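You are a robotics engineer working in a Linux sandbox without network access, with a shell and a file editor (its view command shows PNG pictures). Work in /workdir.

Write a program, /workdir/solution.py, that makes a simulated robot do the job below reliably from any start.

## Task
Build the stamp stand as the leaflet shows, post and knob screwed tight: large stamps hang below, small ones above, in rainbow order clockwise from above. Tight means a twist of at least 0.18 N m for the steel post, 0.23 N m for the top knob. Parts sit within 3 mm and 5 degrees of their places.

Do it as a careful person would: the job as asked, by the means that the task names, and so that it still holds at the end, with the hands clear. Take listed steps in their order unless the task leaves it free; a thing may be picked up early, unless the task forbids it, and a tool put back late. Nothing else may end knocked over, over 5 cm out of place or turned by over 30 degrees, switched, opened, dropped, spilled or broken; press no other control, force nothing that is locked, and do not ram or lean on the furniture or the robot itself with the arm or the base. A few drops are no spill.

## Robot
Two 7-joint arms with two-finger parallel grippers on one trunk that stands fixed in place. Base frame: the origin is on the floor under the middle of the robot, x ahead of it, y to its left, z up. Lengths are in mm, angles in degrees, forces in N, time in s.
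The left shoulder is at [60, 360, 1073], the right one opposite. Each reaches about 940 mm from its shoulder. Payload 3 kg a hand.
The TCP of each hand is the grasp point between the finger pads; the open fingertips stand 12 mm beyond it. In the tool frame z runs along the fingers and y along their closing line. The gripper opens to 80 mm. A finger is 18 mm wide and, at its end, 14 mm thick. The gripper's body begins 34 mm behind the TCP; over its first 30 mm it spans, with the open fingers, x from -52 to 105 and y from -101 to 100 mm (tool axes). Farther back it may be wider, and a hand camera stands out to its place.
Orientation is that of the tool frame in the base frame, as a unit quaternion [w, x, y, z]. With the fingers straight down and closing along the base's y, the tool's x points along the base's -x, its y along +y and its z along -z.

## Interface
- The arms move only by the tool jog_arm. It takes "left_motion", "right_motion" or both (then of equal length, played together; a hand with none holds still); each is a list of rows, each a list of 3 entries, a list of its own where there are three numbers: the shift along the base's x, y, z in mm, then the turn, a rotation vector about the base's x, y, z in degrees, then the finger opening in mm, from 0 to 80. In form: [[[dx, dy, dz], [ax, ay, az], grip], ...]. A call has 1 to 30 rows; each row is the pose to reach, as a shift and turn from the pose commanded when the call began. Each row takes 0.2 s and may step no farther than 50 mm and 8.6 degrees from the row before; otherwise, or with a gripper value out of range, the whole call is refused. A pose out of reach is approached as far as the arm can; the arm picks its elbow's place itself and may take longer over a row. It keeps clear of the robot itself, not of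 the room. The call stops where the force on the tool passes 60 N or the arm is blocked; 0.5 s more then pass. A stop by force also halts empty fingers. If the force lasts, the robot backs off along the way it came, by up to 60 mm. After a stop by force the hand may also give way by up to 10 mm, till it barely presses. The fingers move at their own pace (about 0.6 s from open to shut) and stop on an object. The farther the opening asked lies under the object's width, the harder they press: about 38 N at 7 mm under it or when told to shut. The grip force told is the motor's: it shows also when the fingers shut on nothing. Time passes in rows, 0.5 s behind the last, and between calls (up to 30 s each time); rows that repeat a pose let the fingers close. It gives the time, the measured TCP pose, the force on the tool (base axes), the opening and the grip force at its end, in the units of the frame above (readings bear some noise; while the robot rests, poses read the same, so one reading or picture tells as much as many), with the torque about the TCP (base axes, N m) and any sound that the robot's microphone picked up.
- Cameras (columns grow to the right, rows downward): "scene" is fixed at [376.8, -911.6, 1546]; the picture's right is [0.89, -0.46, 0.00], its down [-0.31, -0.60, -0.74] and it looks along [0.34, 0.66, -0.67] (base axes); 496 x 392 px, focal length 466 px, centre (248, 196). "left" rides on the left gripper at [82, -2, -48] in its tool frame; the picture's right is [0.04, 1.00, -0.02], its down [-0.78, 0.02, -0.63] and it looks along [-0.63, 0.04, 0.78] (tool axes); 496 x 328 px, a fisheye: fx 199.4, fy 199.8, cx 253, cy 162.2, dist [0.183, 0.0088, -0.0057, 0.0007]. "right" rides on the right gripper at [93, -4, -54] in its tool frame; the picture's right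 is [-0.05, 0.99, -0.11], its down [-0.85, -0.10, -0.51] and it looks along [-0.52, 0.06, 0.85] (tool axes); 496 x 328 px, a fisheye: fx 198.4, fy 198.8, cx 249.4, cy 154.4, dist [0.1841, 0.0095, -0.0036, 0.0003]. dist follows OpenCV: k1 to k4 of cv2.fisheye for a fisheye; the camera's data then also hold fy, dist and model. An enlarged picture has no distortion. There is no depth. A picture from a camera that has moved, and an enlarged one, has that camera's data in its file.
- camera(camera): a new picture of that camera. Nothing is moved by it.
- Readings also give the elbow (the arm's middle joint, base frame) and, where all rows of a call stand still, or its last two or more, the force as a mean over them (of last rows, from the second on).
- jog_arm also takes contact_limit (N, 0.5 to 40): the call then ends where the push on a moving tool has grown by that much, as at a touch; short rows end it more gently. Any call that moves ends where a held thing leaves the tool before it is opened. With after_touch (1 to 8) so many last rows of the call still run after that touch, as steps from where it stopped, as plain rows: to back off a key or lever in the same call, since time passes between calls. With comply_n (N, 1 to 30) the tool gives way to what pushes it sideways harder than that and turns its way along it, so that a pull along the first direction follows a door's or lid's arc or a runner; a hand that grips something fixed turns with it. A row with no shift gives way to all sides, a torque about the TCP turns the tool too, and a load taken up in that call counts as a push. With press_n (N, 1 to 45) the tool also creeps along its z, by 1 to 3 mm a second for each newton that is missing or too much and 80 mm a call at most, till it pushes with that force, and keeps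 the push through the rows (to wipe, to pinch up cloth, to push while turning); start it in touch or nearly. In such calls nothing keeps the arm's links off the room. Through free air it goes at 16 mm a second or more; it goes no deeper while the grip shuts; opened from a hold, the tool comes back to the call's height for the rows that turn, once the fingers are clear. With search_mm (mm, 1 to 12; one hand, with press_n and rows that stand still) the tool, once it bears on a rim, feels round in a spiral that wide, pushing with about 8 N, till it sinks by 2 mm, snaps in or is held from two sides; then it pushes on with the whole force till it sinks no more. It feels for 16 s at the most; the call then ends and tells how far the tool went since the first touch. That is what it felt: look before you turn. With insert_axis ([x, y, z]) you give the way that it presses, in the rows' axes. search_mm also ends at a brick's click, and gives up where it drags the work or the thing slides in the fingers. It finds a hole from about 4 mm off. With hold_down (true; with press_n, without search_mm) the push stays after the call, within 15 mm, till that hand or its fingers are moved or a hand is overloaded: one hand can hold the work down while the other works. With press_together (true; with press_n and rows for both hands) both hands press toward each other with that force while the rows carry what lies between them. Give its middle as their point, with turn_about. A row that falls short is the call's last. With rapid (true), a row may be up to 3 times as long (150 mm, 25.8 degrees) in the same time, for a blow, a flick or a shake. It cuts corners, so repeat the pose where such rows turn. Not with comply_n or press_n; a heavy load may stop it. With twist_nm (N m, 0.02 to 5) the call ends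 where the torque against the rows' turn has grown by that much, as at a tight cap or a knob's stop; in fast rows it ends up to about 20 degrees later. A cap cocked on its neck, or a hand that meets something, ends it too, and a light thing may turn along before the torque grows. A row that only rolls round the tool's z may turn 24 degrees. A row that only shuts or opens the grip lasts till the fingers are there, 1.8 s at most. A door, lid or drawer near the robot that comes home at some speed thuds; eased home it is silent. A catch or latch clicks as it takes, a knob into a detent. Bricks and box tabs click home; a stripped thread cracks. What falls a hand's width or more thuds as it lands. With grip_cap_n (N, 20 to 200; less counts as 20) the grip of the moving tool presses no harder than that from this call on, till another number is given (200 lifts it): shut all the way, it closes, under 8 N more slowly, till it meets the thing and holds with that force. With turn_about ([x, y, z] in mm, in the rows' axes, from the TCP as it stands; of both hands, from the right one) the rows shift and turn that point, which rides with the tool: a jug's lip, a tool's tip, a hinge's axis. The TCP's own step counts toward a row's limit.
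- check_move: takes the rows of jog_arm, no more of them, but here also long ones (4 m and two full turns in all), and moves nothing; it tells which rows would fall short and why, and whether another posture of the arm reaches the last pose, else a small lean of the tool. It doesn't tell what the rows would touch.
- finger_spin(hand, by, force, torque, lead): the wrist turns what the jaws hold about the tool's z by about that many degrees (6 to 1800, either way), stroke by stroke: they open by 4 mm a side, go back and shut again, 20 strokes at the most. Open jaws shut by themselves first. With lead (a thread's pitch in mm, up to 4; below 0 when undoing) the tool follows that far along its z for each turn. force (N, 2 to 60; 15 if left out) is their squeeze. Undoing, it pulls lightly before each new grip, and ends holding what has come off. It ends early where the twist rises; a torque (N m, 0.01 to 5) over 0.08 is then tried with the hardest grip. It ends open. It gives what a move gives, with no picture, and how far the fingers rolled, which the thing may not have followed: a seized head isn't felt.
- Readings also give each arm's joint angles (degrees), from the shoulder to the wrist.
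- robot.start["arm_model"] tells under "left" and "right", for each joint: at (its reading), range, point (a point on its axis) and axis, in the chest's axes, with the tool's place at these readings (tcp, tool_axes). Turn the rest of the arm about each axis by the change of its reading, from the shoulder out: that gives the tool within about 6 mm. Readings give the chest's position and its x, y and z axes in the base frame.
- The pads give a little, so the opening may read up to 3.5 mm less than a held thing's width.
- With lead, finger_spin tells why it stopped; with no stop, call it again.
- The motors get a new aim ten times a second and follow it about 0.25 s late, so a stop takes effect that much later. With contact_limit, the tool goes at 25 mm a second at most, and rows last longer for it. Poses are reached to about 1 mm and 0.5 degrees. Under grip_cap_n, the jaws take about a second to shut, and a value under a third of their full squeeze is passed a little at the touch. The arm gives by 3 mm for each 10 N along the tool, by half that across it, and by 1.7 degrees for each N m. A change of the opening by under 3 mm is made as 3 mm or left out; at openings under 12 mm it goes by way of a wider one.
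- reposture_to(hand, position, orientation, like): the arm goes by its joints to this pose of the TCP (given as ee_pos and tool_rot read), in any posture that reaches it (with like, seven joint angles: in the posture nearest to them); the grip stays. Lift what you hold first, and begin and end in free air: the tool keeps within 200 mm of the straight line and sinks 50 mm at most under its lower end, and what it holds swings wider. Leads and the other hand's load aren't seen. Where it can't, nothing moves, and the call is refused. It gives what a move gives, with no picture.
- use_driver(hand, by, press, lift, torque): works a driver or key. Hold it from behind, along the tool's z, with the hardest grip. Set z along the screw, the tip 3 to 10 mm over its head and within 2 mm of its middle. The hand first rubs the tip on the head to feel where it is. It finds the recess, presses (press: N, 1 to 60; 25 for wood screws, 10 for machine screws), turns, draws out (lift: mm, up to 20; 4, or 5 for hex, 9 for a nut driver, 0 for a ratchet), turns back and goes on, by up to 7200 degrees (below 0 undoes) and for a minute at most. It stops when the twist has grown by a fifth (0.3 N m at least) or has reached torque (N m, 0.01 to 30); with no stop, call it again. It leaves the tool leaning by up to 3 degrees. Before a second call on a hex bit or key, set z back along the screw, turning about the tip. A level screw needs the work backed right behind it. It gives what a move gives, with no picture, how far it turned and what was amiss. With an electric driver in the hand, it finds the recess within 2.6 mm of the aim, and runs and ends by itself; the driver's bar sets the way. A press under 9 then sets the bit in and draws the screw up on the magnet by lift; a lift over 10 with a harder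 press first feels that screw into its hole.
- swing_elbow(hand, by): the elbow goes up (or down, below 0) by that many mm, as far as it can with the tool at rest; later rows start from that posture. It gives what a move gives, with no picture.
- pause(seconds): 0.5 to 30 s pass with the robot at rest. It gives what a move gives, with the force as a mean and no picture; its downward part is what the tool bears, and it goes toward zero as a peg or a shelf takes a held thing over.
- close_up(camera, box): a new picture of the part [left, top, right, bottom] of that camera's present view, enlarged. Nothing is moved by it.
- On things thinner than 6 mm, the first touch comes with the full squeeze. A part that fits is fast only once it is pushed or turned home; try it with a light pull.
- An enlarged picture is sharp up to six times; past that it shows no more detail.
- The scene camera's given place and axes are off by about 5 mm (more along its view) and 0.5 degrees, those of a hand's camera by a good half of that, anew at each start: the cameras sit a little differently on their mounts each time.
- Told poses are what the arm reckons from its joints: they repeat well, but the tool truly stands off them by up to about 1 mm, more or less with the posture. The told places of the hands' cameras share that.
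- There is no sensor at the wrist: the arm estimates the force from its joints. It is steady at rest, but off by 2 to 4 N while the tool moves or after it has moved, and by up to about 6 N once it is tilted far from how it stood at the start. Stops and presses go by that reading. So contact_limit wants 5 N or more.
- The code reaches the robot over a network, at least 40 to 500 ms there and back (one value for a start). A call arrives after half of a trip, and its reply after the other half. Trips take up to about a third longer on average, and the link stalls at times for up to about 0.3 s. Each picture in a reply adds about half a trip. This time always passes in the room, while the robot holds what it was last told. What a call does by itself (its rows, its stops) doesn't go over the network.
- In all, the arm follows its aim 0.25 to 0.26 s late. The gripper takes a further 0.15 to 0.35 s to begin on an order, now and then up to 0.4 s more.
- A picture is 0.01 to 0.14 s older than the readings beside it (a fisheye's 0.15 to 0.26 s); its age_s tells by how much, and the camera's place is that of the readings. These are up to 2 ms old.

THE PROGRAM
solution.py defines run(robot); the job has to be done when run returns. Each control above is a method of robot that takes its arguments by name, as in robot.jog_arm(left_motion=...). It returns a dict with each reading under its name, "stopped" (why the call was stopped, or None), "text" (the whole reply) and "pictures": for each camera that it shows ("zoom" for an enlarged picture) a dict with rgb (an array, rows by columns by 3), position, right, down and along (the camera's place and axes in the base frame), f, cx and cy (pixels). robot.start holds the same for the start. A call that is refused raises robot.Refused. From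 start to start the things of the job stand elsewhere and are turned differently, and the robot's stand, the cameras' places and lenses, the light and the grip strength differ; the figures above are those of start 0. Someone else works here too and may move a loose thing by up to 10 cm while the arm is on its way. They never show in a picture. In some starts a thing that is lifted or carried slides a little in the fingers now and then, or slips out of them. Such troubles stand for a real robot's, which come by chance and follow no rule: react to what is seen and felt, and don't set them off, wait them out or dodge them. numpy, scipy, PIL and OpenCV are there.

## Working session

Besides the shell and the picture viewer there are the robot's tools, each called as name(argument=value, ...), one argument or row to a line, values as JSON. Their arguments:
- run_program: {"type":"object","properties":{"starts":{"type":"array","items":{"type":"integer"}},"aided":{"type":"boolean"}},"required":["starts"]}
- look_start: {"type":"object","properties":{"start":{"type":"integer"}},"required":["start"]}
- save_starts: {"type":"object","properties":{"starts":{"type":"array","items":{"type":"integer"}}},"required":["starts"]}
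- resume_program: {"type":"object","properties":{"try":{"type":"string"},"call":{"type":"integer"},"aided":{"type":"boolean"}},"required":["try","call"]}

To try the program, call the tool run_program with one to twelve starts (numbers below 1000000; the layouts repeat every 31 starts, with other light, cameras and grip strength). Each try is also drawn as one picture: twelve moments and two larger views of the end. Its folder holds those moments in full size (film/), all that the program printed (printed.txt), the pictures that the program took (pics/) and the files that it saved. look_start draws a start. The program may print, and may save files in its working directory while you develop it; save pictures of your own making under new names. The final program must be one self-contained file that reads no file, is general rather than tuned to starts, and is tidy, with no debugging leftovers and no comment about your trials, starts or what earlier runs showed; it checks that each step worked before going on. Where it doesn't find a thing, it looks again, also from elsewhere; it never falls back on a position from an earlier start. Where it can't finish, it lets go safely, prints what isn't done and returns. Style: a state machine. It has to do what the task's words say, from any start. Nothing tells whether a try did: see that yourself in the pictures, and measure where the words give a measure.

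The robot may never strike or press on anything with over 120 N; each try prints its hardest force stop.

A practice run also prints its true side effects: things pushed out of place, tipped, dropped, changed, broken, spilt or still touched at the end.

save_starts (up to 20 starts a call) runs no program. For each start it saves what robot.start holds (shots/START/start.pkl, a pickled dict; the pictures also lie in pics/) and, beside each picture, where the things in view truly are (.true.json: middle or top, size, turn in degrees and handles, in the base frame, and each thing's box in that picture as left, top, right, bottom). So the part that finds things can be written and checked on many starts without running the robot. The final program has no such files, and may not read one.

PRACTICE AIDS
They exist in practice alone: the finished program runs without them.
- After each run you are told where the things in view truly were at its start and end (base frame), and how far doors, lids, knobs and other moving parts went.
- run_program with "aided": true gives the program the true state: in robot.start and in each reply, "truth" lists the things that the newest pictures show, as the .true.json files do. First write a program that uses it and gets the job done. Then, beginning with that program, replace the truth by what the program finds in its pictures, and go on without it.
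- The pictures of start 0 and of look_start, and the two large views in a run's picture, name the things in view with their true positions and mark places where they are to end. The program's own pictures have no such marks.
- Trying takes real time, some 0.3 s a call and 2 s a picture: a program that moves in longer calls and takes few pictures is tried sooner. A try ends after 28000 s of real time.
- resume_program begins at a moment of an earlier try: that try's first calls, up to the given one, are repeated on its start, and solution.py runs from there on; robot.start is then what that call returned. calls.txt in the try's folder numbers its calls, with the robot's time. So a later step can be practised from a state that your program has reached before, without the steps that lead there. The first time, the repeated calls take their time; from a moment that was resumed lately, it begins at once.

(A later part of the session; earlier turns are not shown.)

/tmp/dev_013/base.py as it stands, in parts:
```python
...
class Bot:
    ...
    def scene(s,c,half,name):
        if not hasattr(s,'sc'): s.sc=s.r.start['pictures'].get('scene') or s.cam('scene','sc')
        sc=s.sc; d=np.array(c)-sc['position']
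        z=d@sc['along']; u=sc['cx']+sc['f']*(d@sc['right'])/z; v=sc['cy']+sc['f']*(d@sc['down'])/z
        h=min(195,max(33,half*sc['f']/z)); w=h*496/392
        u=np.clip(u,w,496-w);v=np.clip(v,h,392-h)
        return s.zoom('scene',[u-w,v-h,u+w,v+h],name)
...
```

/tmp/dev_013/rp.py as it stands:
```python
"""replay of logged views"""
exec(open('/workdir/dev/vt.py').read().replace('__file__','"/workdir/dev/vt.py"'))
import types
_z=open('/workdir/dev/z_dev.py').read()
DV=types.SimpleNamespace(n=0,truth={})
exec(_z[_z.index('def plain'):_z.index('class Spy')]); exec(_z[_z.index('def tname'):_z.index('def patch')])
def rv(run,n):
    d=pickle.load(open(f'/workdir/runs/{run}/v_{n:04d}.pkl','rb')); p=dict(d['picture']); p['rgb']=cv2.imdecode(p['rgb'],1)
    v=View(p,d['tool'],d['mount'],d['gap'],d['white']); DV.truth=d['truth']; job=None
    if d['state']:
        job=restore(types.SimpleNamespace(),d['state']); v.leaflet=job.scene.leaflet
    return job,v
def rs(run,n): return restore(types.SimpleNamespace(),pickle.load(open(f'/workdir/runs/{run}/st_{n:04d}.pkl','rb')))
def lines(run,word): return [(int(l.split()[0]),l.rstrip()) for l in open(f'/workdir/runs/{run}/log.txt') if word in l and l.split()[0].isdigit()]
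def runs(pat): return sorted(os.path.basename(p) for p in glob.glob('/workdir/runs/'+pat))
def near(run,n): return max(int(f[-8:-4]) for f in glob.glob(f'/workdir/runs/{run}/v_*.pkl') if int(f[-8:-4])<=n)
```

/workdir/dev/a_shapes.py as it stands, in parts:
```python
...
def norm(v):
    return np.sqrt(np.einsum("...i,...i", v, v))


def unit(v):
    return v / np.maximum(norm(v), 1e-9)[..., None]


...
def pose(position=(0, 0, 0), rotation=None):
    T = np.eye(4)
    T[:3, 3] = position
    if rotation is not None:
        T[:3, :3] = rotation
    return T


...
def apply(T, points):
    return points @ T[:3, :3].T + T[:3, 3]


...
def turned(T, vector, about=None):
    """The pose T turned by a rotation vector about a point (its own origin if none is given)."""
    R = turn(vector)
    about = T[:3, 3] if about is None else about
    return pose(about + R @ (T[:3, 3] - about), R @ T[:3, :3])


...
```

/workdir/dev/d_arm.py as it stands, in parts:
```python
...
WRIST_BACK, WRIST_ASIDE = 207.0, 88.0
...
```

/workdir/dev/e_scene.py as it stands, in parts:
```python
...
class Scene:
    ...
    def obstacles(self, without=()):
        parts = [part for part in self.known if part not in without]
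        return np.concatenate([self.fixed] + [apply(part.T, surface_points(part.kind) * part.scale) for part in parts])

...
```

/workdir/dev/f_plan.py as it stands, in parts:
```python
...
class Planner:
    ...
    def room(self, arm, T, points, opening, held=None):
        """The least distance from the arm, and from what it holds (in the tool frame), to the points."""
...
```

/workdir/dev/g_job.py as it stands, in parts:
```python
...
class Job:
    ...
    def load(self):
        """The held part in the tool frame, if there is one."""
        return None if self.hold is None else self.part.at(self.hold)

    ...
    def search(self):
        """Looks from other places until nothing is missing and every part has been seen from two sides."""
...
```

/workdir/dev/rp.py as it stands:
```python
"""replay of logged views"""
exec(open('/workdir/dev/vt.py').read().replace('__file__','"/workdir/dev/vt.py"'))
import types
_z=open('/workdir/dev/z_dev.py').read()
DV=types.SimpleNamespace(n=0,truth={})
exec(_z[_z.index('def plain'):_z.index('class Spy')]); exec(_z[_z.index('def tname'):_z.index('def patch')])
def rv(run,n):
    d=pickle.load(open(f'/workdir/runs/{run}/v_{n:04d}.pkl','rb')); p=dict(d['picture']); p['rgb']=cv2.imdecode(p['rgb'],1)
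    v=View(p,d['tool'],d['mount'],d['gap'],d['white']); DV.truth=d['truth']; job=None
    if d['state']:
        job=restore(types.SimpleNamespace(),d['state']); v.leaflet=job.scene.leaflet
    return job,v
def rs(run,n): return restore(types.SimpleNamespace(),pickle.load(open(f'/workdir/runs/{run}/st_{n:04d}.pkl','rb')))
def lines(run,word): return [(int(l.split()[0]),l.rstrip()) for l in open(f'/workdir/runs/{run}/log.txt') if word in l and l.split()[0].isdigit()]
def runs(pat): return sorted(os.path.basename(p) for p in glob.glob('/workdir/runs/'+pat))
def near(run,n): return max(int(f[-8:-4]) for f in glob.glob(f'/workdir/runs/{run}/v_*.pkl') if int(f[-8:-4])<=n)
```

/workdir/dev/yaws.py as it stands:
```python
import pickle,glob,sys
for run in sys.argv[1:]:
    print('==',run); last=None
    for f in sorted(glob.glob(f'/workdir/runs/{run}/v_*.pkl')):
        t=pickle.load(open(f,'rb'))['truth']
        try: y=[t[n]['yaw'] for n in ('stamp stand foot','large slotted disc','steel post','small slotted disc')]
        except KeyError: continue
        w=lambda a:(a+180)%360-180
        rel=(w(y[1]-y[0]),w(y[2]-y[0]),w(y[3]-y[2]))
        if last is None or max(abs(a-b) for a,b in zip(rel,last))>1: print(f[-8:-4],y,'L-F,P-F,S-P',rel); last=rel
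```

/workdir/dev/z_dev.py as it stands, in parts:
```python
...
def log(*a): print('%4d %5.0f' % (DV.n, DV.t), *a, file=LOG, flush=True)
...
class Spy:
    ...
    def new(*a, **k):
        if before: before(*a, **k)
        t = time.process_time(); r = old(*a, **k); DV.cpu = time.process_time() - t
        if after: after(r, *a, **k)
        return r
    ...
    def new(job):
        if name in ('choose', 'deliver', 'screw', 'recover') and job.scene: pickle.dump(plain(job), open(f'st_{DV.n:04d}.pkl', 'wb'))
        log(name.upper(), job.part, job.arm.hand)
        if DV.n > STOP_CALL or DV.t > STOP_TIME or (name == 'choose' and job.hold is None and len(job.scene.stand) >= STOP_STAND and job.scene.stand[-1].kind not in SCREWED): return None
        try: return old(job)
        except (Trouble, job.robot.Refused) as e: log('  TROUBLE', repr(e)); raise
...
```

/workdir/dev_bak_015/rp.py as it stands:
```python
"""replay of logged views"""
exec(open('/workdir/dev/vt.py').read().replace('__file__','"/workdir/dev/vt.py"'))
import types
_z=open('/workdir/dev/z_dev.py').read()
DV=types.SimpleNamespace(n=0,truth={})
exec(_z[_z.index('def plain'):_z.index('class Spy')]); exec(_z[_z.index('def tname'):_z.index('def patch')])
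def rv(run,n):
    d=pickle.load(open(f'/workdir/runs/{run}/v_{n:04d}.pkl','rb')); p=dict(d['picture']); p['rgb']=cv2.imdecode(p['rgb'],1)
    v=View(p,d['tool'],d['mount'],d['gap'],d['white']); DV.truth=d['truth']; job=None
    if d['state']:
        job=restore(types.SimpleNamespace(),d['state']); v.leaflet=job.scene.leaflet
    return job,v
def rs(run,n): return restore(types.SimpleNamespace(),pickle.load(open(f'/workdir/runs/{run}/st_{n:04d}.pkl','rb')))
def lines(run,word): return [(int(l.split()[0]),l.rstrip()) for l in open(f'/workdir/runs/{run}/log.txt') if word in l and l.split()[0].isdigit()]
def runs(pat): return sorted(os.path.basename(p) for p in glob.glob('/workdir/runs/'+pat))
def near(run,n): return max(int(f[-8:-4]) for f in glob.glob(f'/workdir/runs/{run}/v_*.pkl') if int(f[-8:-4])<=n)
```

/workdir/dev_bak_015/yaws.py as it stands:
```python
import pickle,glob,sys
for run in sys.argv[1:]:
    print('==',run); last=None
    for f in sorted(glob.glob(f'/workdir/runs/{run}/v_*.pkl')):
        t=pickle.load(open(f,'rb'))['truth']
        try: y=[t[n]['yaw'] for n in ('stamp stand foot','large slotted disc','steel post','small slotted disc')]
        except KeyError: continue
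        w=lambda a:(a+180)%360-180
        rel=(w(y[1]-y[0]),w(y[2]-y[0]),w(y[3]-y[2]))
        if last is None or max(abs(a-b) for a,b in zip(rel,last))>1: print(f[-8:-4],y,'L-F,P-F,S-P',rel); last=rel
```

```bash
cd /workdir/dev; grep -n "leant" ../runs/*/log.txt | cut -c1-100; ls ../runs/021_start5 ../runs/023_start8 | grep -E "v_03[45]|v_04[01]|v_06[78]|st_0[36]" | tr '\n' ' '; W=200 ./lg 023_start8 670 690 a; cat > fa.py <<'E'
exec(open('/workdir/dev/rp.py').read())
np.set_printoptions(precision=1,suppress=True,linewidth=200)
AM=pickle.load(open('/workdir/shots/0/start.pkl','rb'))['arm_model']
def FK(hand,q):
    m=AM[hand]; M=pose(); pts=[];ax=[]
    for a,p,q0,qq in zip(m['axis'],m['point'],m['at'],q):
        pts.append(apply(M,np.array(p))+[0,0,1072.8]); ax.append(M[:3,:3]@a)
        M=M@turned(pose(),np.array(a)*(qq-q0),np.array(p))
    T=M@pose(m['tcp'],np.array(m['tool_axes']).T); T[2,3]+=1072.8
    return np.array(pts),np.array(ax),T
if __name__=='__main__':
  for run,n,q in (('021_start5',354,[10,50,6,83,-19,34,-142]),('023_start8',417,[-20,85,16,42,-32,13,-164]),('023_start8',414,[-21,75,12,58,-34,8,-158]),('023_start8',683,[55,76,-68,94,54,55,62])):
    job,v=rv(run,near(run,n)); P,A,T=FK('right',q); pts=job.scene.obstacles(); arm=job.arms[1]
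    R=np.array([np.cross(A[5],-A[4]),A[5],-A[4]]); loc=(pts-P[5])@R.T
    d=np.hypot(norm(loc[:,:2]),np.minimum(loc[:,2],0))
    print(run,n,'tcp',T[:3,3],'wrist',P[5],'elbow',P[3],'ax5',A[4],'ax6',A[5],'room',job.planner.room(arm,T,pts,40))
    for i in np.argsort(d)[[0,10,30,60]]: print('   ',pts[i],loc[i],'%.0f'%d[i])
E
python3 fa.py
```

```text
../runs/021_start5/log.txt:177: 354   535     ! r 5 ('contact_limit', 10.0) [801.7, -176.1, 830.5] F
../runs/021_start5/log.txt:178: 355   536     ! r 1 [801.5, -176.4, 830.5] F [-0.1, -0.8, 4.4] Mz 0.
../runs/023_start8/log.txt:397: 417   677     ! r 5 ('contact_limit', 10.0) [925.3, -539.1, 769.5] F
../runs/023_start8/log.txt:692: 683  1154     ! r 6 [738.9, -391.1, 822.1] F [-3.2, 1.0, -0.9] Mz 0.
st_0305.pkl st_0315.pkl st_0325.pkl st_0335.pkl st_0345.pkl st_0356.pkl st_0366.pkl st_0387.pkl st_0397.pkl st_0609.pkl st_0619.pkl st_0629.pkl st_0639.pkl st_0660.pkl st_0670.pkl st_0680.pkl st_0692.pkl v_0345.pkl v_0350.pkl v_0353.pkl v_0401.pkl v_0407.pkl v_0412.pkl v_0416.pkl v_0674.pkl v_0680.pkl v_0684.pkl v_0688.pkl st_0305.pkl st_0308.pkl st_0312.pkl st_0322.pkl st_0332.pkl st_0353.pkl st_0363.pkl st_0373.pkl st_0383.pkl st_0393.pkl st_0609.pkl st_0631.pkl st_0641.pkl st_0651.pkl st_0665.pkl st_0677.pkl st_0685.pkl v_0353.pkl v_0357.pkl v_0401.pkl v_0405.pkl v_0409.pkl v_0413.pkl v_0416.pkl v_0672.pkl v_0677.pkl v_0685.pkl  670 1136 . r 8 (cl 10) [778.8,-445,787.9] F [-2.5,1,-0.8] Mz -0.07 gap 37.6 0.0 q [ 30 61 -44 90 65 39 -42] 
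 673 1139 . r 5 (cl 10) [781.9,-444.6,764.2] F [-1.7,-0.3,-1.2] Mz 0.03 gap 37.6 0.0 q [ 30 64 -44 88 67 39 -42] 
 674 1140 . r 1 [781.7,-444.3,763.9] F [-1.4,-0.3,-2.3] Mz 0.04 gap 23.1 60.4 q [ 30 64 -44 88 67 38 -42] 
 675 1142 . r 7 [766.4,-443.4,822.2] F [-0.9,-0.9,-3] Mz 0.07 gap 23.1 59.6 q [ 34 56 -47 95 63 40 -41] 
 677 1143 hold small purple stamp 1.00 tcp shift [0.2 0.1 0.6] rot [-0. 14.9 0. ] err [-6.5 1.1 -7.1] tilt 91 yaw -99.0
 677 1143 DELIVER small purple stamp right
 677 1143 SET_DOWN small purple stamp right
 679 1148 . r 14 [740.5,-416.3,811.5] F [-1.7,-0.4,-0.4] Mz 0.04 gap 23.1 59.8 q [ 53 77 -68 94 55 53 59] 
 680 1150 . r 8 (cl 6) [741.1,-415.3,774.4] F [-3.5,1.6,1] Mz 0.16 gap 23.1 59.9 q [ 51 80 -65 92 56 50 61] 
 681 1152 . r 5 (cl 5) [741.4,-415,767.3] F [-3.5,1.2,1.2] Mz 0.26 gap 23.1 59.6 q [ 51 80 -64 91 56 51 62] 
 682 1153 . r 1 [741.3,-415,767.5] F [-3.5,1.2,1.6] Mz 0.27 gap 34.0 0.1 q [ 51 80 -64 91 56 51 62] 
 683 1154 ! r 6 [738.9,-391.1,822.1] F [-3.2,1,-0.9] Mz 0.16 gap 34.0 0.0 q [ 55 76 -68 94 54 55 62] the right forearm leant on something,up to 7 N
 685 1156 CHOOSE small purple stamp right
 685 1156 plan turn 120 (small purple stamp,right,-43,-75,(8.8)) cpu 0.4
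 685 1156 MOVE_STAND small purple stamp right
 687 1163 . r 30 [722.8,-105.7,1030.3] F [-1.9,-0.6,0.1] Mz -0.02 gap 44.9 0.0 q [ 54 40 -47 79 30 74 -76] 
 688 1164 . r 1 [722.8,-105.8,1030.5] F [-1.9,-0.4,-0.2] Mz -0.06 gap 44.9 0.0 q [ 54 40 -47 79 30 74 -75] 
 690 1165 stand small disc True 0.99 el 0.86 moved [-1. 0.5 -0.2] -0.2 err [-0.1 0.3 -2. ] tilt 0 yaw -103.0 dyaw 0.3
021_start5 354 tcp [ 803.1 -171.2  832.7] wrist [ 672.8 -203.9 1013.1] elbow [ 348.9 -300.4 1213.1] ax5 [ 0.7  0.2 -0.7] ax6 [-0.4  0.9 -0.2] room 3.1725777650258102
    [652.  -91.7 976.2] [  8.5 114.  -36.1] 120
    [654.5 -89.8 961.2] [ -0.1 117.  -48.4] 127
    [654.9 -86.7 946.3] [ -9.3 122.  -59.6] 136
    [641.9 -78.7 935.9] [-20.7 136.6 -59.3] 150
023_start8 417 tcp [ 925.3 -536.   767.3] wrist [ 722.7 -519.8  863.6] elbow [ 370.1 -448.7 1021.3] ax5 [ 0.8 -0.1 -0.6] ax6 [-0.   1.  -0.2] room 0.0
    [ 666.2 -497.4  822. ] [-63.   29.5  24.1] 70
    [ 646.6 -497.4  822. ] [-74.5  29.6  40.1] 80
    [ 656.4 -503.1  799.7] [-87.5  27.8  18.6] 92
    [ 778.  -444.7  822. ] [  9.9  81.  -61.3] 102
023_start8 414 tcp [ 904.7 -533.7  778.1] wrist [ 704.8 -526.5  881. ] elbow [ 370.6 -460.9 1076.6] ax5 [ 0.7 -0.1 -0.7] ax6 [-0.1  1.  -0.2] room 8.042391843407236
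    [ 666.2 -497.4  822. ] [-60.8  45.4  -7.7] 76
    [ 646.6 -497.4  822. ] [-73.8  47.1   6.8] 88
    [ 656.4 -496.1  799.7] [-82.9  52.8 -15.2] 99
    [ 756.8 -439.   822. ] [ 13.1  94.1 -69.3] 118
023_start8 683 tcp [ 736.3 -393.   817.2] wrist [ 649.2 -280.4  991.4] elbow [ 302.8 -146.6 1119.3] ax5 [ 0.8 -0.5 -0.4] ax6 [ 0.4  0.8 -0.4] room 30.0
    [ 694.6 -171.5  935.1] [-11.6 130.2  -0.5] 131
    [ 677.3 -160.9  931.1] [-22.5 133.9  16.7] 136
    [ 663.8 -145.8  931.1] [-27.4 141.4  34.8] 144
    [ 671.6 -135.4  935.1] [-18.7 152.   35.7] 153
```

```bash
cd /workdir; ls runs/023_start8/film | head -20; python3 -c "
from PIL import Image
import glob
f=sorted(glob.glob('runs/023_start8/film/*'))
ims=[Image.open(x) for x in f]; print([i.size for i in ims])
"
```

```text
00_0s.png
01_36s.png
02_92s.png
03_149s.png
04_209s.png
05_297s.png
06_461s.png
07_633s.png
08_784s.png
09_923s.png
10_1142s.png
11_1294s.png
[(640, 400), (640, 400), (640, 400), (640, 400), (640, 400), (640, 400), (640, 400), (640, 400), (640, 400), (640, 400), (640, 400), (640, 400)]
```

View /workdir/start0/pics/000_scene.png

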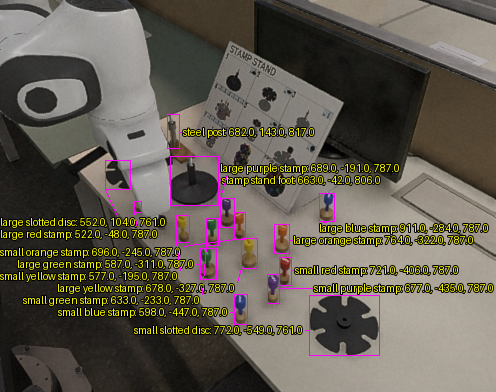

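```bash
cd /workdir; python3 -c "
from PIL import Image
import glob
f=sorted(glob.glob('runs/023_start2/film/*'))
ims=[Image.open(f[i]) for i in (0,2,4,8)]
m=Image.new('RGB',(1280,800))
for k,i in enumerate(ims): m.paste(i,(640*(k%2),400*(k//2)))
m.save('/tmp/m.png')
"
```

```text
(no output)
```

View /tmp/m.png

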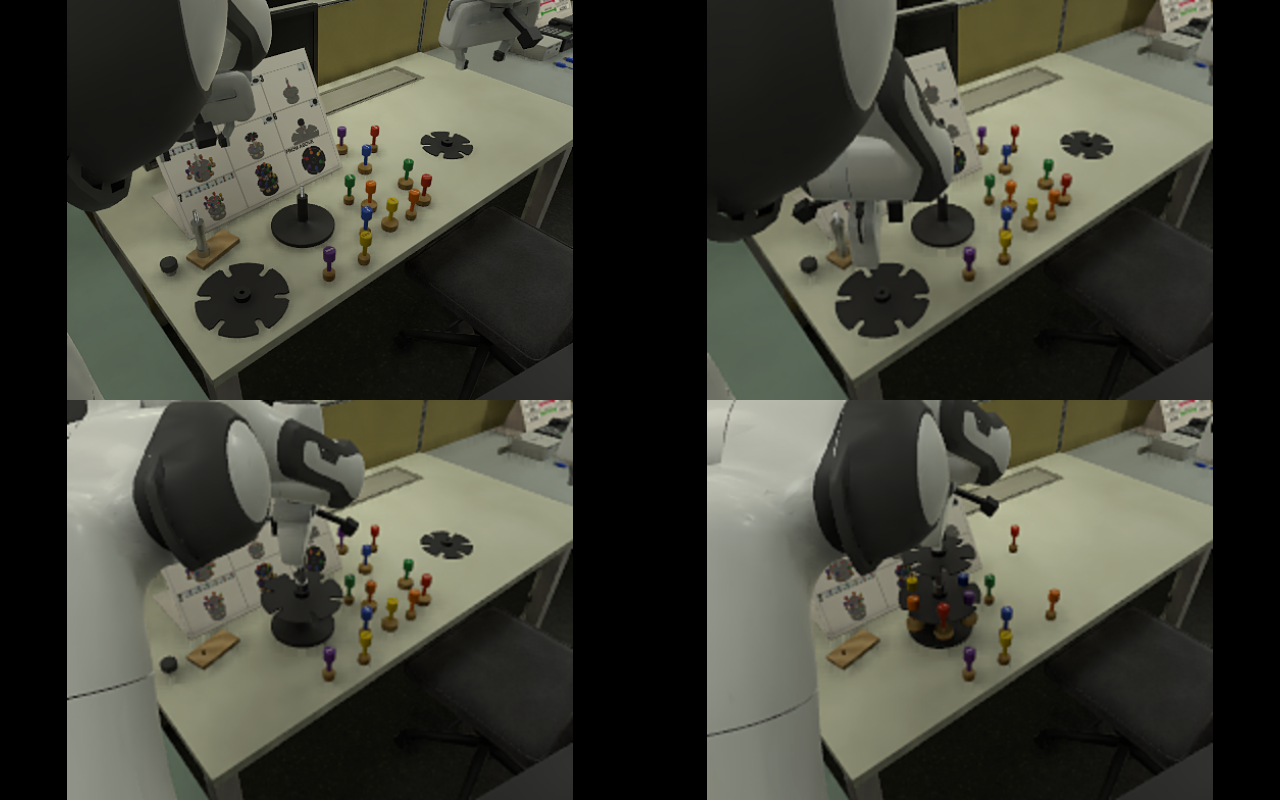

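```bash
cd /workdir/dev; cat > fa2.py <<'E'
__name__='x'
exec(open('/workdir/dev/fa.py').read())
import re
rows=[]
for run in runs('023*')+runs('015*'):
    for l in open(f'/workdir/runs/{run}/log.txt'):
        m=re.search(r'[.!] ([lr]) \d+ .* q \[([-\d ]+)\]',l)
        if m: rows.append((run,int(l.split()[0]),{'l':'left','r':'right'}[m[1]],[int(x) for x in m[2].split()]))
out=[]
for run,n,hand,q in rows:
    P,A,T=FK(hand,q); sh=P[0]; axis=T[:3,2]; flange=T[:3,3]-WRIST_BACK*axis
    f=flange-sh; al=f@axis; st=np.hypot(al,norm(f-al*axis)-88)
    elbow=sh+0.4*f+Z*np.sqrt(max(0,362**2-(st/2)**2))
    across=unit(np.cross(axis,elbow-flange)); wrist=flange+88*np.cross(across,axis)
    out.append((norm(wrist-P[5]),norm(wrist+80*across-P[5]-80*A[5]),(wrist+80*across-P[5]-80*A[5])[2],norm(elbow-P[3]),P[5][2],(P[5]+80*A[5])[2],q[2],q[4],q[5]))
out=np.array(out)
print(len(out)); 
for sel in (out[:,5]>0,out[:,5]<1020):
    print(sel.sum()); print(np.percentile(out[sel],[1,10,50,90,99],axis=0))
for i in np.argsort(-out[:,1]*(out[:,5]<1020))[:25:2]: print(rows[i],out[i])
E
python3 fa2.py
```

```text
7581
7581
[[   0.2    0.3  -31.6   13.5  946.5  934.3  -72.   -65.    -4. ]
 [   3.3    4.4   -6.7   31.4 1002.3 1005.5  -31.   -42.    18. ]
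 [  18.2   24.6   -0.    76.  1131.8 1131.9   17.    -6.    57. ]
 [  49.    66.2    3.3  193.6 1208.4 1209.4   76.    45.    72. ]
 [  84.   113.5   36.4  309.  1323.  1323.1  137.    81.    85. ]]
1117
[[   0.7    0.9  -40.7   13.1  921.9  887.4  -70.8  -74.   -16. ]
 [   5.     6.7  -13.6   24.1  956.1  952.   -32.   -53.     1. ]
 [  31.5   42.6    0.1   76.2  991.9  993.4   12.   -12.    25. ]
 [  66.    89.2   19.6  193.6 1021.2 1015.5  112.    58.    51. ]
 [ 102.8  139.    67.5  290.4 1048.9 1019.5  142.    89.8   84.8]]
('023_start6', 304, 'right', [-48, 46, 42, 115, -125, 16, 97]) [ 145.9  197.2    5.9  178.   982.7  934.2   42.  -125.    16. ]
('023_start6', 305, 'right', [-49, 39, 42, 117, -117, 13, 92]) [ 133.8  180.7   -0.2  156.9 1023.9  974.4   42.  -117.    13. ]
('023_start14', 593, 'right', [-120, -66, 121, 108, 133, 30, -85]) [ 124.5  168.1   17.   258.6  962.4 1019.3  121.   133.    30. ]
('015_start6', 200, 'right', [-30, 43, 43, 116, -51, 0, 4]) [ 111.4  150.4   93.8  152.6 1003.7  999.8   43.   -51.     0. ]
('015_start6', 198, 'right', [-20, 51, 36, 106, -52, -1, 6]) [108.7 146.8  91.1 147.4 956.7 952.   36.  -52.   -1. ]
('015_start1', 293, 'right', [-136, -22, 143, 148, 89, 8, -71]) [ 103.1  139.4  -33.8  114.9  997.9 1016.6  143.    89.     8. ]
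('015_start1', 213, 'right', [-31, 21, 34, 147, -89, 7, 70]) [ 101.6  137.2    4.2  106.2 1001.9  981.4   34.   -89.     7. ]
('023_start14', 318, 'right', [-113, -56, 120, 118, 77, 29, -20]) [  95.5  129.1  -24.2  241.1  998.7 1009.1  120.    77.    29. ]
('023_start14', 322, 'right', [-116, -59, 123, 115, 78, 29, -21]) [ 94.4 127.6 -22.  239.8 973.3 982.4 123.   78.   29. ]
('023_start6', 226, 'right', [-26, 48, 31, 111, -35, -5, -9]) [ 92.7 125.2  77.  125.8 943.9 950.8  31.  -35.   -5. ]
('023_start7', 289, 'right', [-116, -50, 124, 123, 90, 30, -60]) [  89.6  121.1  -41.   224.7  993.5 1018.   124.    90.    30. ]
('023_start6', 229, 'right', [-24, 52, 30, 107, -34, -4, -9]) [ 87.4 118.1  71.3 127.8 923.4 932.1  30.  -34.   -4. ]
('015_start0', 321, 'right', [112, 73, -71, 118, 38, 25, 59]) [ 86.1 116.3  62.2 297.3 990.5 939.  -71.   38.   25. ]
```

```bash
cd /workdir/dev; cat ed.py; sed -n 1,110p a_shapes.py; cat fks; cat tops.py
```

```text
def sub(f,a,b,n=1):
    s=open(f).read(); assert s.count(a)==n,(f,a,s.count(a)); open(f,'w').write(s.replace(a,b))
def between(f,a,b,new):
    s=open(f).read(); assert s.count(a)==1,(f,a,s.count(a)); i=s.index(a); j=s.index(b,i+len(a)) if b else len(s); open(f,'w').write(s[:i]+new+s[j:])
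"""Builds the stamp stand: large disc, post, large stamps, small disc, knob, small stamps.

The parts are found by fitting their outlines to pictures from the hand cameras. Every move is
checked against a model of the arm and of the things on the desk. A state machine goes through
the leaflet's steps and checks each one before it begins the next.

Lengths are in mm, angles in degrees, forces in N. Poses are 4 x 4 matrices in the base frame.
"""
import collections
import contextlib
import copy
import functools
import itertools

import cv2
import numpy as np
from scipy import ndimage, optimize
from scipy.spatial import cKDTree
from scipy.spatial.transform import Rotation

HANDS = ("left", "right")
RAINBOW = ("red", "orange", "yellow", "green", "blue", "purple")
WARM, GREENISH, COLD = (-50.0, 90.0), (90.0, 185.0), (185.0, 310.0)
HUE_FAMILY = dict(zip(RAINBOW, (WARM, WARM, WARM, GREENISH, COLD, COLD)))
USUAL_HUE = dict(zip(RAINBOW, (-5.0, 24.0, 50.0, 137.0, 226.0, 264.0)))
X, Y, Z = np.eye(3)


# ---------------------------------------------------------------- geometry

def norm(v):
    return np.sqrt(np.einsum("...i,...i", v, v))


def unit(v):
    return v / np.maximum(norm(v), 1e-9)[..., None]


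def wrap(angle, period=360.0):
    return (angle + period / 2) % period - period / 2


def bearing(v):
    return np.degrees(np.arctan2(v[..., 1], v[..., 0]))


def heading(angle):
    a = np.radians(angle)
    return np.stack([np.cos(a), np.sin(a), 0 * a], -1)


def angle_between(a, b):
    return np.degrees(np.arccos(np.clip((unit(a) * unit(b)).sum(-1), -1, 1)))


def turn(vector):
    return Rotation.from_rotvec(vector, degrees=True).as_matrix()


def turn_vector(matrix):
    return Rotation.from_matrix(matrix).as_rotvec(degrees=True)


def swing(a, b):
    """The smallest turn, as a rotation vector, that takes direction a to direction b."""
    return unit(np.cross(a, b) + 1e-9 * X) * angle_between(a, b)


def pose(position=(0, 0, 0), rotation=None):
    T = np.eye(4)
    T[:3, 3] = position
    if rotation is not None:
        T[:3, :3] = rotation
    return T


def inverse(T):
    return np.linalg.inv(T)


def apply(T, points):
    return points @ T[:3, :3].T + T[:3, 3]


def shifted(T, shift):
    return pose(T[:3, 3] + shift, T[:3, :3])


def turned(T, vector, about=None):
    """The pose T turned by a rotation vector about a point (its own origin if none is given)."""
    R = turn(vector)
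    about = T[:3, 3] if about is None else about
    return pose(about + R @ (T[:3, 3] - about), R @ T[:3, :3])


def sheet_points(corner, across, up, step):
    a, b = np.meshgrid(*(np.linspace(0, 1, int(norm(side) / step) + 2) for side in (across, up)))
    return corner + np.outer(a, across) + np.outer(b, up)


# ---------------------------------------------------------------- the parts
# The kit's proportions at scale 1; the scale itself is measured. A part is a stack of convex
# pieces round its z axis, each with a material and a profile of (radius, height) points.

PLATE, HUB_TOP = 4.0, 16.0
SHOULDER, STUD_TOP = 81.3, 110.0
HEAD_UNDER, HEAD_TOP, HEAD_RADIUS = 50.0, 72.0, 11.15
KNOB_UNDER, KNOB_TOP, KNOB_RADIUS = 14.8, 28.9, 15.7
SEAT_DEPTH, SLOT_HALF, MOUTH_DEPTH, MOUTH_HALF = 21.6, 5.9, 6.0, 10.1
THREAD_PITCH = 1.25
#!/bin/bash
# fks first count pdrop
export OMP_NUM_THREADS=1 OPENBLAS_NUM_THREADS=1; cd /workdir/dev; m=$(($1+$2/2))
python3 fk.py $1 $m $3 > /tmp/a.txt 2>&1 & python3 fk.py $m $(($1+$2)) $3 > /tmp/b.txt 2>&1; wait
cat /tmp/a.txt /tmp/b.txt | sed -E "s/, ![a-z]* arm didn't arrive \(held thing left tool\)( x[0-9]*)?//g" | grep -E 'FAIL|!|repost x|[^n] x[3-9]|x[0-9][0-9]|Error|File' | cut -c1-230; echo "ok: $(cat /tmp/a.txt /tmp/b.txt | grep -c ' ok ') of $2"
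__name__='x'; exec(open('/workdir/dev/fk.py').read())
ims=[]
for s in sys.argv[1:]:
    job=ld(sorted(glob.glob(f'/tmp/fk_{s}_*'))[-1][8:-4]); im=top(job,0.42); cv2.putText(im,s,(5,20),0,0.6,(0,0,0)); ims.append(im[:290])
show(ims,3)
```

```bash
cd /workdir/dev; W=170 ./lg 023_start2 384 440 a
```

```text
 384 659 . l 1 [639.9,-47.1,989.8] F [-0.3,-0.3,0] Mz -0.19 gap 45.4 0.0 q [ -4 46 54 82 -37 70 -161] 
 385 663 . l 14 [640.4,-45.1,988.8] F [-0.3,-0.2,0.1] Mz -0.06 gap 45.4 0.1 q [28 33 9 85 -5 63 94] 
 386 664 . l 1 [640.5,-44.7,989.9] F [1,0.7,-2.2] Mz -0.01 gap 45.4 0.0 q [28 33 9 84 -6 64 93] 
 387 665 . l 1 [641.2,-45.5,990.1] F [5.3,-2.4,-0.7] Mz 0.0 gap 31.3 66.4 q [28 33 9 84 -6 64 92] 
 388 671 . l 26 (twist_nm,0.4) [637.4,-46.3,989.4] F [-6.8,-0.6,0.9] Mz -0.17 gap 31.3 65.7 q [ -3 45 53 83 -36 70 -161] 
 388 671 stroke [269. 12. 6.] {twist_nm: 0.4} -> 269 False 
 388 671 RUN_DOWN knob left
 389 672 . l 1 [637.7,-46.6,988.8] F [-0.4,1.7,0.6] Mz -0.08 gap 45.4 0.1 q [ -3 45 53 83 -37 70 -161] 
 390 676 . l 14 [640.3,-44.9,989.5] F [0.5,-1.3,0.1] Mz -0.16 gap 45.4 0.1 q [28 33 8 84 -5 63 93] 
 391 677 . l 1 [639.7,-44.8,988.2] F [-0.4,1.4,1.1] Mz -0.04 gap 45.4 0.0 q [28 32 9 85 -5 63 92] 
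 392 678 . l 1 [641.1,-45.4,988.1] F [4.2,-1.7,-0.3] Mz -0.06 gap 31.7 66.1 q [28 33 9 84 -5 63 92] 
 393 684 . l 26 (twist_nm,0.4) [636.8,-46.8,987.1] F [-6.5,-1.2,1.3] Mz -0.16 gap 31.3 65.7 q [ -3 45 53 83 -37 70 -161] 
 393 684 stroke [270. 12. 6.] {twist_nm: 0.4} -> 270 False 
 393 684 RUN_DOWN knob left
 394 686 . l 1 [636.2,-46.7,986.9] F [0.3,-0.5,0.1] Mz -0.06 gap 45.4 0.0 q [ -3 45 53 83 -37 70 -161] 
 395 690 . l 14 [640,-45.1,987.3] F [-0.5,0.8,0.6] Mz -0.03 gap 45.4 0.1 q [28 33 9 84 -5 63 93] 
 396 690 . l 1 [640.6,-44.5,987] F [-1.3,1.3,-0.1] Mz -0.1 gap 45.4 0.0 q [28 33 9 84 -5 64 92] 
 397 692 . l 1 [641.7,-45.2,987] F [3.9,-2.1,0.6] Mz -0.12 gap 31.3 66.1 q [28 33 9 83 -5 64 92] 
 398 698 . l 26 (twist_nm,0.4) [639.3,-43.5,987.9] F [-5,6.6,6] Mz -0.04 gap 31.3 66.0 q [ -3 45 53 83 -37 71 -161] 
 398 698 stroke [269. 12. 6.] {twist_nm: 0.4} -> 270 False 
 398 698 RUN_DOWN knob left
 399 700 . l 1 [639.5,-41.8,987.3] F [0,1.6,-0.4] Mz -0.15 gap 45.4 0.1 q [ -4 45 53 83 -37 70 -161] 
 400 704 . l 14 [639.9,-45,986.6] F [0.7,1.6,0.1] Mz -0.04 gap 45.4 0.0 q [28 33 8 85 -6 62 93] 
 401 705 . l 1 [640.2,-45,986.5] F [1.8,1.3,0.1] Mz -0.1 gap 45.4 0.1 q [28 33 9 84 -5 63 93] 
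 402 706 . l 1 [639.1,-43.9,986.1] F [-3.7,4.5,0.5] Mz -0.12 gap 31.3 65.9 q [28 33 9 85 -5 63 92] 
 403 713 . l 26 (twist_nm,0.4) [641.7,-46.8,986.7] F [5.4,-4.2,2.1] Mz -0.04 gap 31.3 66.3 q [ -3 45 53 83 -37 70 -161] 
 403 713 stroke [270. 12. 6.] {twist_nm: 0.4} -> 270 False 
 403 713 RUN_DOWN knob left
 404 714 . l 1 [641.8,-46.6,986.3] F [-0.1,1.4,1] Mz -0.11 gap 45.4 0.1 q [ -3 46 53 82 -37 70 -161] 
 405 718 . l 14 [640.8,-44.4,985] F [-0.8,2,-0.2] Mz -0.09 gap 45.4 0.0 q [28 33 9 85 -6 62 93] 
 406 719 . l 1 [640,-45.1,985.9] F [-0.3,1.6,-0.1] Mz -0.1 gap 45.4 0.1 q [28 33 9 84 -6 63 93] 
 407 720 . l 1 [641.3,-45.8,987] F [3.3,-1.2,-1.1] Mz -0.08 gap 31.3 66.6 q [28 33 9 84 -6 64 93] 
 408 726 . l 30 (twist_nm,0.33) [639.2,-50.2,986.3] F [-0.6,-8.5,7] Mz -0.05 gap 31.3 66.2 q [ 19 35 22 84 -14 64 14] 
 409 734 . l 30 (twist_nm,0.33) [636.5,-49.4,986.6] F [-9.6,-1.5,12.6] Mz -0.05 gap 31.3 65.9 q [ 7 39 38 83 -25 67 -71] 
 410 740 . l 30 (twist_nm,0.33) [640.9,-42.6,986.6] F [-3.1,8.4,11.5] Mz -0.02 gap 31.3 66.8 q [ -2 44 51 83 -35 70 -156] 
 411 742 . l 3 (twist_nm,0.33) [640.7,-42.7,986.7] F [-3.5,7.7,3.1] Mz -0.03 gap 31.3 65.9 q [ -3 45 53 83 -37 70 -161] 
 411 742 stroke [270. 3. 6.] {twist_nm: 0.33} -> 270 False 
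 411 742 RUN_DOWN knob left
 412 743 . l 1 [640.8,-43,986.1] F [-1.3,0.3,1.2] Mz -0.12 gap 45.4 0.0 q [ -3 45 53 83 -37 70 -161] 
 413 746 . l 14 [640.5,-44.7,985.3] F [-0.7,1.8,0.9] Mz 0.04 gap 45.4 0.1 q [28 33 8 84 -6 63 94] 
 414 748 . l 1 [639.7,-45.7,985.4] F [-0.7,1.1,-0.8] Mz -0.05 gap 45.4 0.0 q [28 33 9 84 -6 63 93] 
 415 749 . l 1 [638.8,-45.1,984.6] F [-5.6,5.3,0] Mz -0.12 gap 31.3 65.8 q [28 33 9 85 -5 63 93] 
 416 759 . l 30 (twist_nm,0.33) [639.7,-42.3,986] F [-5.2,10.9,14.6] Mz -0.12 gap 31.3 65.9 q [ 18 34 21 85 -14 64 14] 
 417 767 . l 30 (twist_nm,0.33) [644.7,-41.8,986.2] F [7,7.1,14.9] Mz -0.05 gap 31.3 65.8 q [ 7 38 37 83 -25 66 -69] 
 418 774 . l 30 (twist_nm,0.33) [638.1,-51.3,985.3] F [-0.9,-9.4,11.3] Mz 0.03 gap 31.3 65.8 q [ -2 45 52 83 -36 69 -152] 
 419 775 . l 4 (twist_nm,0.33) [636,-47.7,984.6] F [-6.9,0.3,2.1] Mz -0.04 gap 31.3 65.7 q [ -3 45 53 83 -37 70 -160] 
 419 775 stroke [270. 3. 6.] {twist_nm: 0.33} -> 270 False 
 419 775 RUN_DOWN knob left
 420 778 . l 1 [632.8,-48.5,983.5] F [-0.7,1.4,-0.2] Mz -0.07 gap 45.4 0.1 q [ -3 45 53 84 -37 70 -160] 
 421 781 . l 14 [639.9,-45.5,984.2] F [-1.1,1.6,-0.9] Mz -0.09 gap 45.4 0.2 q [28 33 9 84 -6 63 93] 
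 422 782 . l 1 [640,-45.4,984] F [-1,1.7,-0.6] Mz -0.05 gap 45.4 0.0 q [28 33 9 84 -6 63 92] 
 423 784 . l 1 [642.1,-41.3,984.2] F [2.6,6.4,0.4] Mz -0.21 gap 0.0 50.3 q [28 33 9 85 -6 63 92] 
 423 784 TROUBLE Trouble("the fingers didnt close on the knob")
 423 784 RECOVER knob left
 424 786 . l 1 [643.5,-39.4,983.8] F [-0.5,0.8,-1.3] Mz -0.16 gap 46.1 0.1 q [28 33 9 85 -6 63 92] 
 425 789 . l 7 [634.7,-51,1045] F [-0.1,0.9,-0.6] Mz -0.14 gap 46.1 0.0 q [28 30 9 80 -5 70 93] 
 426 790 . l 2 [639.1,-45.4,1044.8] F [-0.2,-0.5,-0.2] Mz -0.07 gap 46.1 0.0 q [28 30 9 80 -5 70 93] 
 428 791 stand small disc False 0.17 el 0.85 moved [0. 0. 0.] 0.0 err [12.5 14.6 0.8] tilt 0 yaw 112.0 dyaw 17.1
 428 791 stand small disc True 0.94 el 0.90 moved [-12.5 -14.4 -0.1] -16.9 err [0. 0.2 0.7] tilt 0 yaw 112.0 dyaw 0.2
 428 791 CHOOSE knob left
 428 791 SCREW knob left
 430 793 . l 1 [627.9,-58.7,1050.4] F [0.3,2.7,0.4] Mz -0.19 gap 46.1 0.1 q [29 30 10 80 -5 71 93] 
 432 794 stand small disc True 0.98 el 0.86 moved [-0.1 -0.1 0.1] -0.0 err [-0.1 0.1 0.8] tilt 0 yaw 112.0 dyaw 0.2
 433 797 . l 8 (cl 10) [628,-59.6,1015.3] F [0.2,1.9,1.1] Mz -0.18 gap 46.1 0.1 q [29 32 9 82 -5 67 93] 
 435 798 stand small disc True 0.98 el 0.80 moved [ 0. 0. -0.] -0.0 err [-0.1 0.2 0.7] tilt 0 yaw 112.0 dyaw 0.2
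 436 800 . l 5 (cl 10) [627.9,-59,991.1] F [-0.3,1.2,0.3] Mz -0.04 gap 46.1 0.0 q [29 32 9 85 -5 63 93] 
 437 801 . l 1 [628.6,-59.7,991.1] F [1.9,-0.4,0.8] Mz -0.03 gap 30.2 65.7 q [29 32 9 85 -5 63 93] 
 437 801 RUN_DOWN knob left
 438 806 ! l 30 (twist_nm,0.33) [628.6,-59.8,991] F [-0.2,1.8,0.6] Mz -0.29 gap 30.2 66.0 q [ 24 33 16 85 -10 63 50] stopped in row 19: twist
 438 806 stroke [270. 3. 6.] {twist_nm: 0.33} -> 46 True 
 438 806 TIGHTEN knob left
 439 808 . l 1 [628.5,-59.8,991] F [-0.5,1.1,0.2] Mz -0.08 gap 45.4 0.1 q [ 24 33 16 85 -10 63 50] 
 440 809 . l 4 [628.6,-59.9,990.9] F [-0.9,0.9,-0.2] Mz -0.14 gap 45.4 0.0 q [30 32 8 85 -5 63 93] 
```

```bash
cd /workdir/dev; cat > wb.py <<'E'
import re,glob,sys,numpy as np
np.set_printoptions(precision=1,suppress=True,linewidth=220)
for f in sorted(glob.glob('/workdir/runs/'+sys.argv[1]+'/log.txt')):
    st=None;D={};prev=None;dt=[]
    for l in open(f):
        m=re.match(r' *\d+ +\d+ ([A-Z_]+) (\S+)',l)
        if m and m[1] not in('LOST','FOUND','TROUBLE','CHECK'): st=(m[1],m[2])
        m=re.search(r'(\d+) +[.!] ([lr]) (\d+) (.*?)\[([-\d., ]+)\] F .* gap ([\d.]+) ([\d.]+)',l)
        if m and st[0] in('RUN_DOWN','TIGHTEN'):
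            p=np.array(eval(m[5]))
            if float(m[7])<1 and prev is not None and prev[1]<1 and m[3]=='1': D.setdefault((st[1],m[2]),[]).append(np.linalg.norm((p-prev[0])[:2])); dt.append(int(m[1])-prev[2])
            prev=p,float(m[7]),int(m[1])
    print(f.split('/')[-2],'dt %.2f'%np.mean(dt or [0]),*[(k,np.array(v).round(1).tolist()) for k,v in D.items()])
E
python3 wb.py '023*'; python3 wb.py '015*'; sed -n 384,400p ../runs/023_start2/calls.txt | cut -c1-100
```

```text
023_start10 dt 1.00 (('post', 'l'), [1.1, 1.3, 0.5, 1.0, 0.1, 0.8, 0.5]) (('knob', 'l'), [1.4, 1.1, 1.0, 0.5, 1.1, 0.5, 0.3, 1.0, 0.3])
023_start13 dt 1.13 (('post', 'r'), [0.8, 1.0, 0.4, 0.1, 0.1, 0.2]) (('knob', 'r'), [2.3, 0.8, 1.3, 0.3, 0.8, 0.8, 0.8, 0.1, 1.0])
023_start14 dt 1.00 (('post', 'l'), [1.9, 0.2, 0.1, 1.1, 0.2, 1.3, 1.9]) (('knob', 'l'), [2.8, 1.6, 0.7, 0.4, 0.9, 0.1, 0.0, 0.1, 1.3, 2.0])
023_start15 dt 0.83 (('post', 'l'), [1.6, 1.5, 0.9, 0.3, 1.2, 1.2, 0.3]) (('knob', 'l'), [3.1, 0.6, 1.6, 0.2, 0.3, 1.1, 1.1, 1.4, 0.6, 0.0, 0.1])
023_start2 dt 0.93 (('post', 'l'), [1.4, 1.5, 1.3, 1.4, 0.3, 0.6]) (('knob', 'l'), [3.1, 0.4, 0.6, 0.8, 0.3, 1.1, 1.3, 0.1, 1.2])
023_start3 dt 0.87 (('post', 'l'), [1.2, 1.4, 1.4, 0.1, 1.3]) (('knob', 'l'), [1.4, 1.2, 1.4, 1.4, 0.5, 1.8, 1.4, 0.8, 1.7, 0.9])
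023_start31 dt 0.88 (('post', 'l'), [0.6, 1.3, 1.4, 1.6, 0.1, 0.3, 2.2]) (('knob', 'r'), [0.9, 0.8, 1.9, 0.7, 1.4, 1.6, 1.4, 0.9, 0.4, 1.8])
023_start4 dt 0.73 (('post', 'l'), [0.8, 1.3, 0.2, 0.6, 1.0, 1.1, 0.4, 0.9]) (('knob', 'l'), [1.1, 1.5, 1.6, 0.3, 0.7, 1.4, 1.6])
023_start5 dt 0.77 (('post', 'l'), [0.8, 0.8, 0.7, 2.1, 0.8, 1.3]) (('knob', 'l'), [1.0, 1.2, 0.4, 0.5, 0.6, 0.3, 0.9])
023_start6 dt 0.92 (('post', 'l'), [0.9, 0.0, 0.1, 1.6, 0.1]) (('knob', 'r'), [2.1, 0.6, 1.5, 0.9, 1.4, 0.1, 0.8, 1.0])
023_start7 dt 0.71 (('post', 'l'), [1.0, 1.8, 0.9, 0.3, 0.8]) (('knob', 'l'), [1.0, 0.8, 0.8, 1.5, 0.3, 1.1, 0.7, 1.0, 1.0])
023_start8 dt 0.84 (('post', 'r'), [1.8, 1.1, 1.6, 1.7, 1.0, 1.1, 0.1]) (('knob', 'r'), [0.5, 0.3, 2.6, 1.6, 0.9, 0.6, 1.4, 0.7, 0.5, 1.3, 0.1, 0.1])
015_start0 dt 1.25 (('post', 'l'), [1.8, 0.6, 1.1, 2.0, 0.8, 0.1, 1.2]) (('knob', 'r'), [1.1, 0.2, 1.6, 1.2, 0.4, 0.1, 0.4, 1.9, 0.9])
015_start1 dt 0.68 (('post', 'r'), [3.7, 0.0, 1.1, 0.9, 0.5, 0.8, 1.0, 0.1]) (('knob', 'r'), [2.5, 1.3, 0.8, 1.8, 1.1, 1.3, 1.1, 0.1, 1.0, 0.3, 1.3])
015_start11 dt 1.00 (('post', 'r'), [1.7, 0.9, 0.5, 0.5, 1.5, 0.5, 1.9]) (('knob', 'r'), [0.9, 1.2, 0.1, 0.6, 0.1, 1.1, 0.5, 1.1])
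015_start12 dt 0.83 (('post', 'l'), [1.0, 1.3, 0.4, 0.1, 1.6, 1.1, 0.8]) (('knob', 'l'), [1.2, 1.4, 1.1, 0.3, 0.4, 0.1, 0.5, 1.4, 2.6, 0.4, 1.6])
015_start13 dt 1.00 (('post', 'r'), [1.9, 1.0, 1.1, 0.9, 1.1, 0.9]) (('knob', 'r'), [1.0, 0.2, 0.1, 1.8, 0.3, 0.2, 0.4, 0.5, 1.4, 0.9])
015_start15 dt 0.00
015_start4 dt 0.86 (('post', 'l'), [1.1, 0.6, 1.5, 0.8, 0.2, 0.6, 0.8])
015_start5 dt 0.93 (('post', 'l'), [1.0, 0.2, 1.2, 1.1, 0.3, 2.4]) (('knob', 'l'), [0.3, 0.2, 1.2, 0.1, 0.3, 1.1, 1.2, 0.1, 1.0])
015_start6 dt 0.86 (('post', 'l'), [1.0, 0.3, 0.4, 1.2, 1.1, 0.4, 0.3])
015_start7 dt 0.71 (('post', 'l'), [1.2, 1.4, 0.9, 1.6, 1.1, 0.2, 0.1])
015_start8 dt 0.87 (('post', 'r'), [1.0, 0.4, 0.2, 0.2, 0.2, 1.3, 0.9]) (('knob', 'r'), [0.1, 1.2, 0.8, 2.3, 0.2, 1.2, 1.2, 1.4])
015_start9 dt 1.07 (('post', 'l'), [0.2, 0.2, 0.3, 2.0, 0.8, 1.1]) (('knob', 'l'), [0.6, 1.6, 0.4, 0.3, 0.5, 0.2, 0.8, 0.4])
384 659.2 s jog_arm
385 662.7 s jog_arm
386 663.6 s jog_arm
387 664.9 s jog_arm
388 670.7 s jog_arm
389 672.2 s jog_arm
390 675.8 s jog_arm
391 676.7 s jog_arm
392 678.3 s jog_arm
393 684.2 s jog_arm
394 686.1 s jog_arm
395 689.5 s jog_arm
396 690.5 s jog_arm
397 691.8 s jog_arm
398 698.1 s jog_arm
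399 700.1 s jog_arm
400 703.6 s jog_arm
```

```bash
cd /workdir/dev; cp -r /workdir/dev /workdir/dev_bak_023; grep -n "didn.t go onto" ../runs/023_start{5,31}/log.txt | cut -c1-80; W=200 ./lg 023_start5 90 112 a | grep -A14 MOUNT | head -40;  W=200 ./lg 023_start31 90 125 a | grep -A12 MOUNT | head -30; python3 yaws.py '023*' 2>&1 | tail -14
```

```text
../runs/023_start5/log.txt:81: 133   184   TROUBLE Trouble("the large disc didn'
../runs/023_start31/log.txt:51:  95   153   TROUBLE Trouble("the large disc didn
 121 187 MOUNT large disc left
 123 191 . l 10 [662.7,-41.9,893.2] F [0.2,0.1,-2.7] Mz 0.13 gap 26.2 64.7 q [ 2 53 45 80 -39 63 22] 
 125 192 hold large disc 0.97 tcp shift [ 0. 0. -0.] rot [-0. 0. 0.] err [-1.5 0.3 -0. ] tilt 0 yaw -54.0 dyaw -0.1
 125 192 way [array([662.9,-41.8,893.7]),array([662.9,-41.8,848.3])]
0003 [-56.0, -54.0, 136.0, 22.0] L-F,P-F,S-P (2.0, -168.0, -114.0)
0092 [-56.0, -78.0, 136.0, 22.0] L-F,P-F,S-P (-22.0, -168.0, -114.0)
0114 [-56.0, -78.0, 113.0, 22.0] L-F,P-F,S-P (-22.0, 169.0, -91.0)
0160 [-66.0, -94.0, -62.0, 22.0] L-F,P-F,S-P (-28.0, 4.0, 84.0)
0261 [120.0, 92.0, 124.0, 22.0] L-F,P-F,S-P (-28.0, 4.0, -102.0)
0357 [120.0, 92.0, 124.0, 15.0] L-F,P-F,S-P (-28.0, 4.0, -109.0)
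0361 [120.0, 92.0, 124.0, 34.0] L-F,P-F,S-P (-28.0, 4.0, -90.0)
0003 [-63.0, -79.0, 41.0, 154.0] L-F,P-F,S-P (-16.0, 104.0, 113.0)
0113 [-63.0, -102.0, 41.0, 154.0] L-F,P-F,S-P (-39.0, 104.0, 113.0)
0139 [-63.0, -102.0, 17.0, 154.0] L-F,P-F,S-P (-39.0, 80.0, 137.0)
0207 [-64.0, -112.0, 153.0, 154.0] L-F,P-F,S-P (-48.0, -143.0, 1.0)
0353 [121.0, 73.0, -22.0, 154.0] L-F,P-F,S-P (-48.0, -143.0, 176.0)
0425 [121.0, 73.0, -22.0, 130.0] L-F,P-F,S-P (-48.0, -143.0, 152.0)
0431 [121.0, 73.0, -22.0, 134.0] L-F,P-F,S-P (-48.0, -143.0, 156.0)
```

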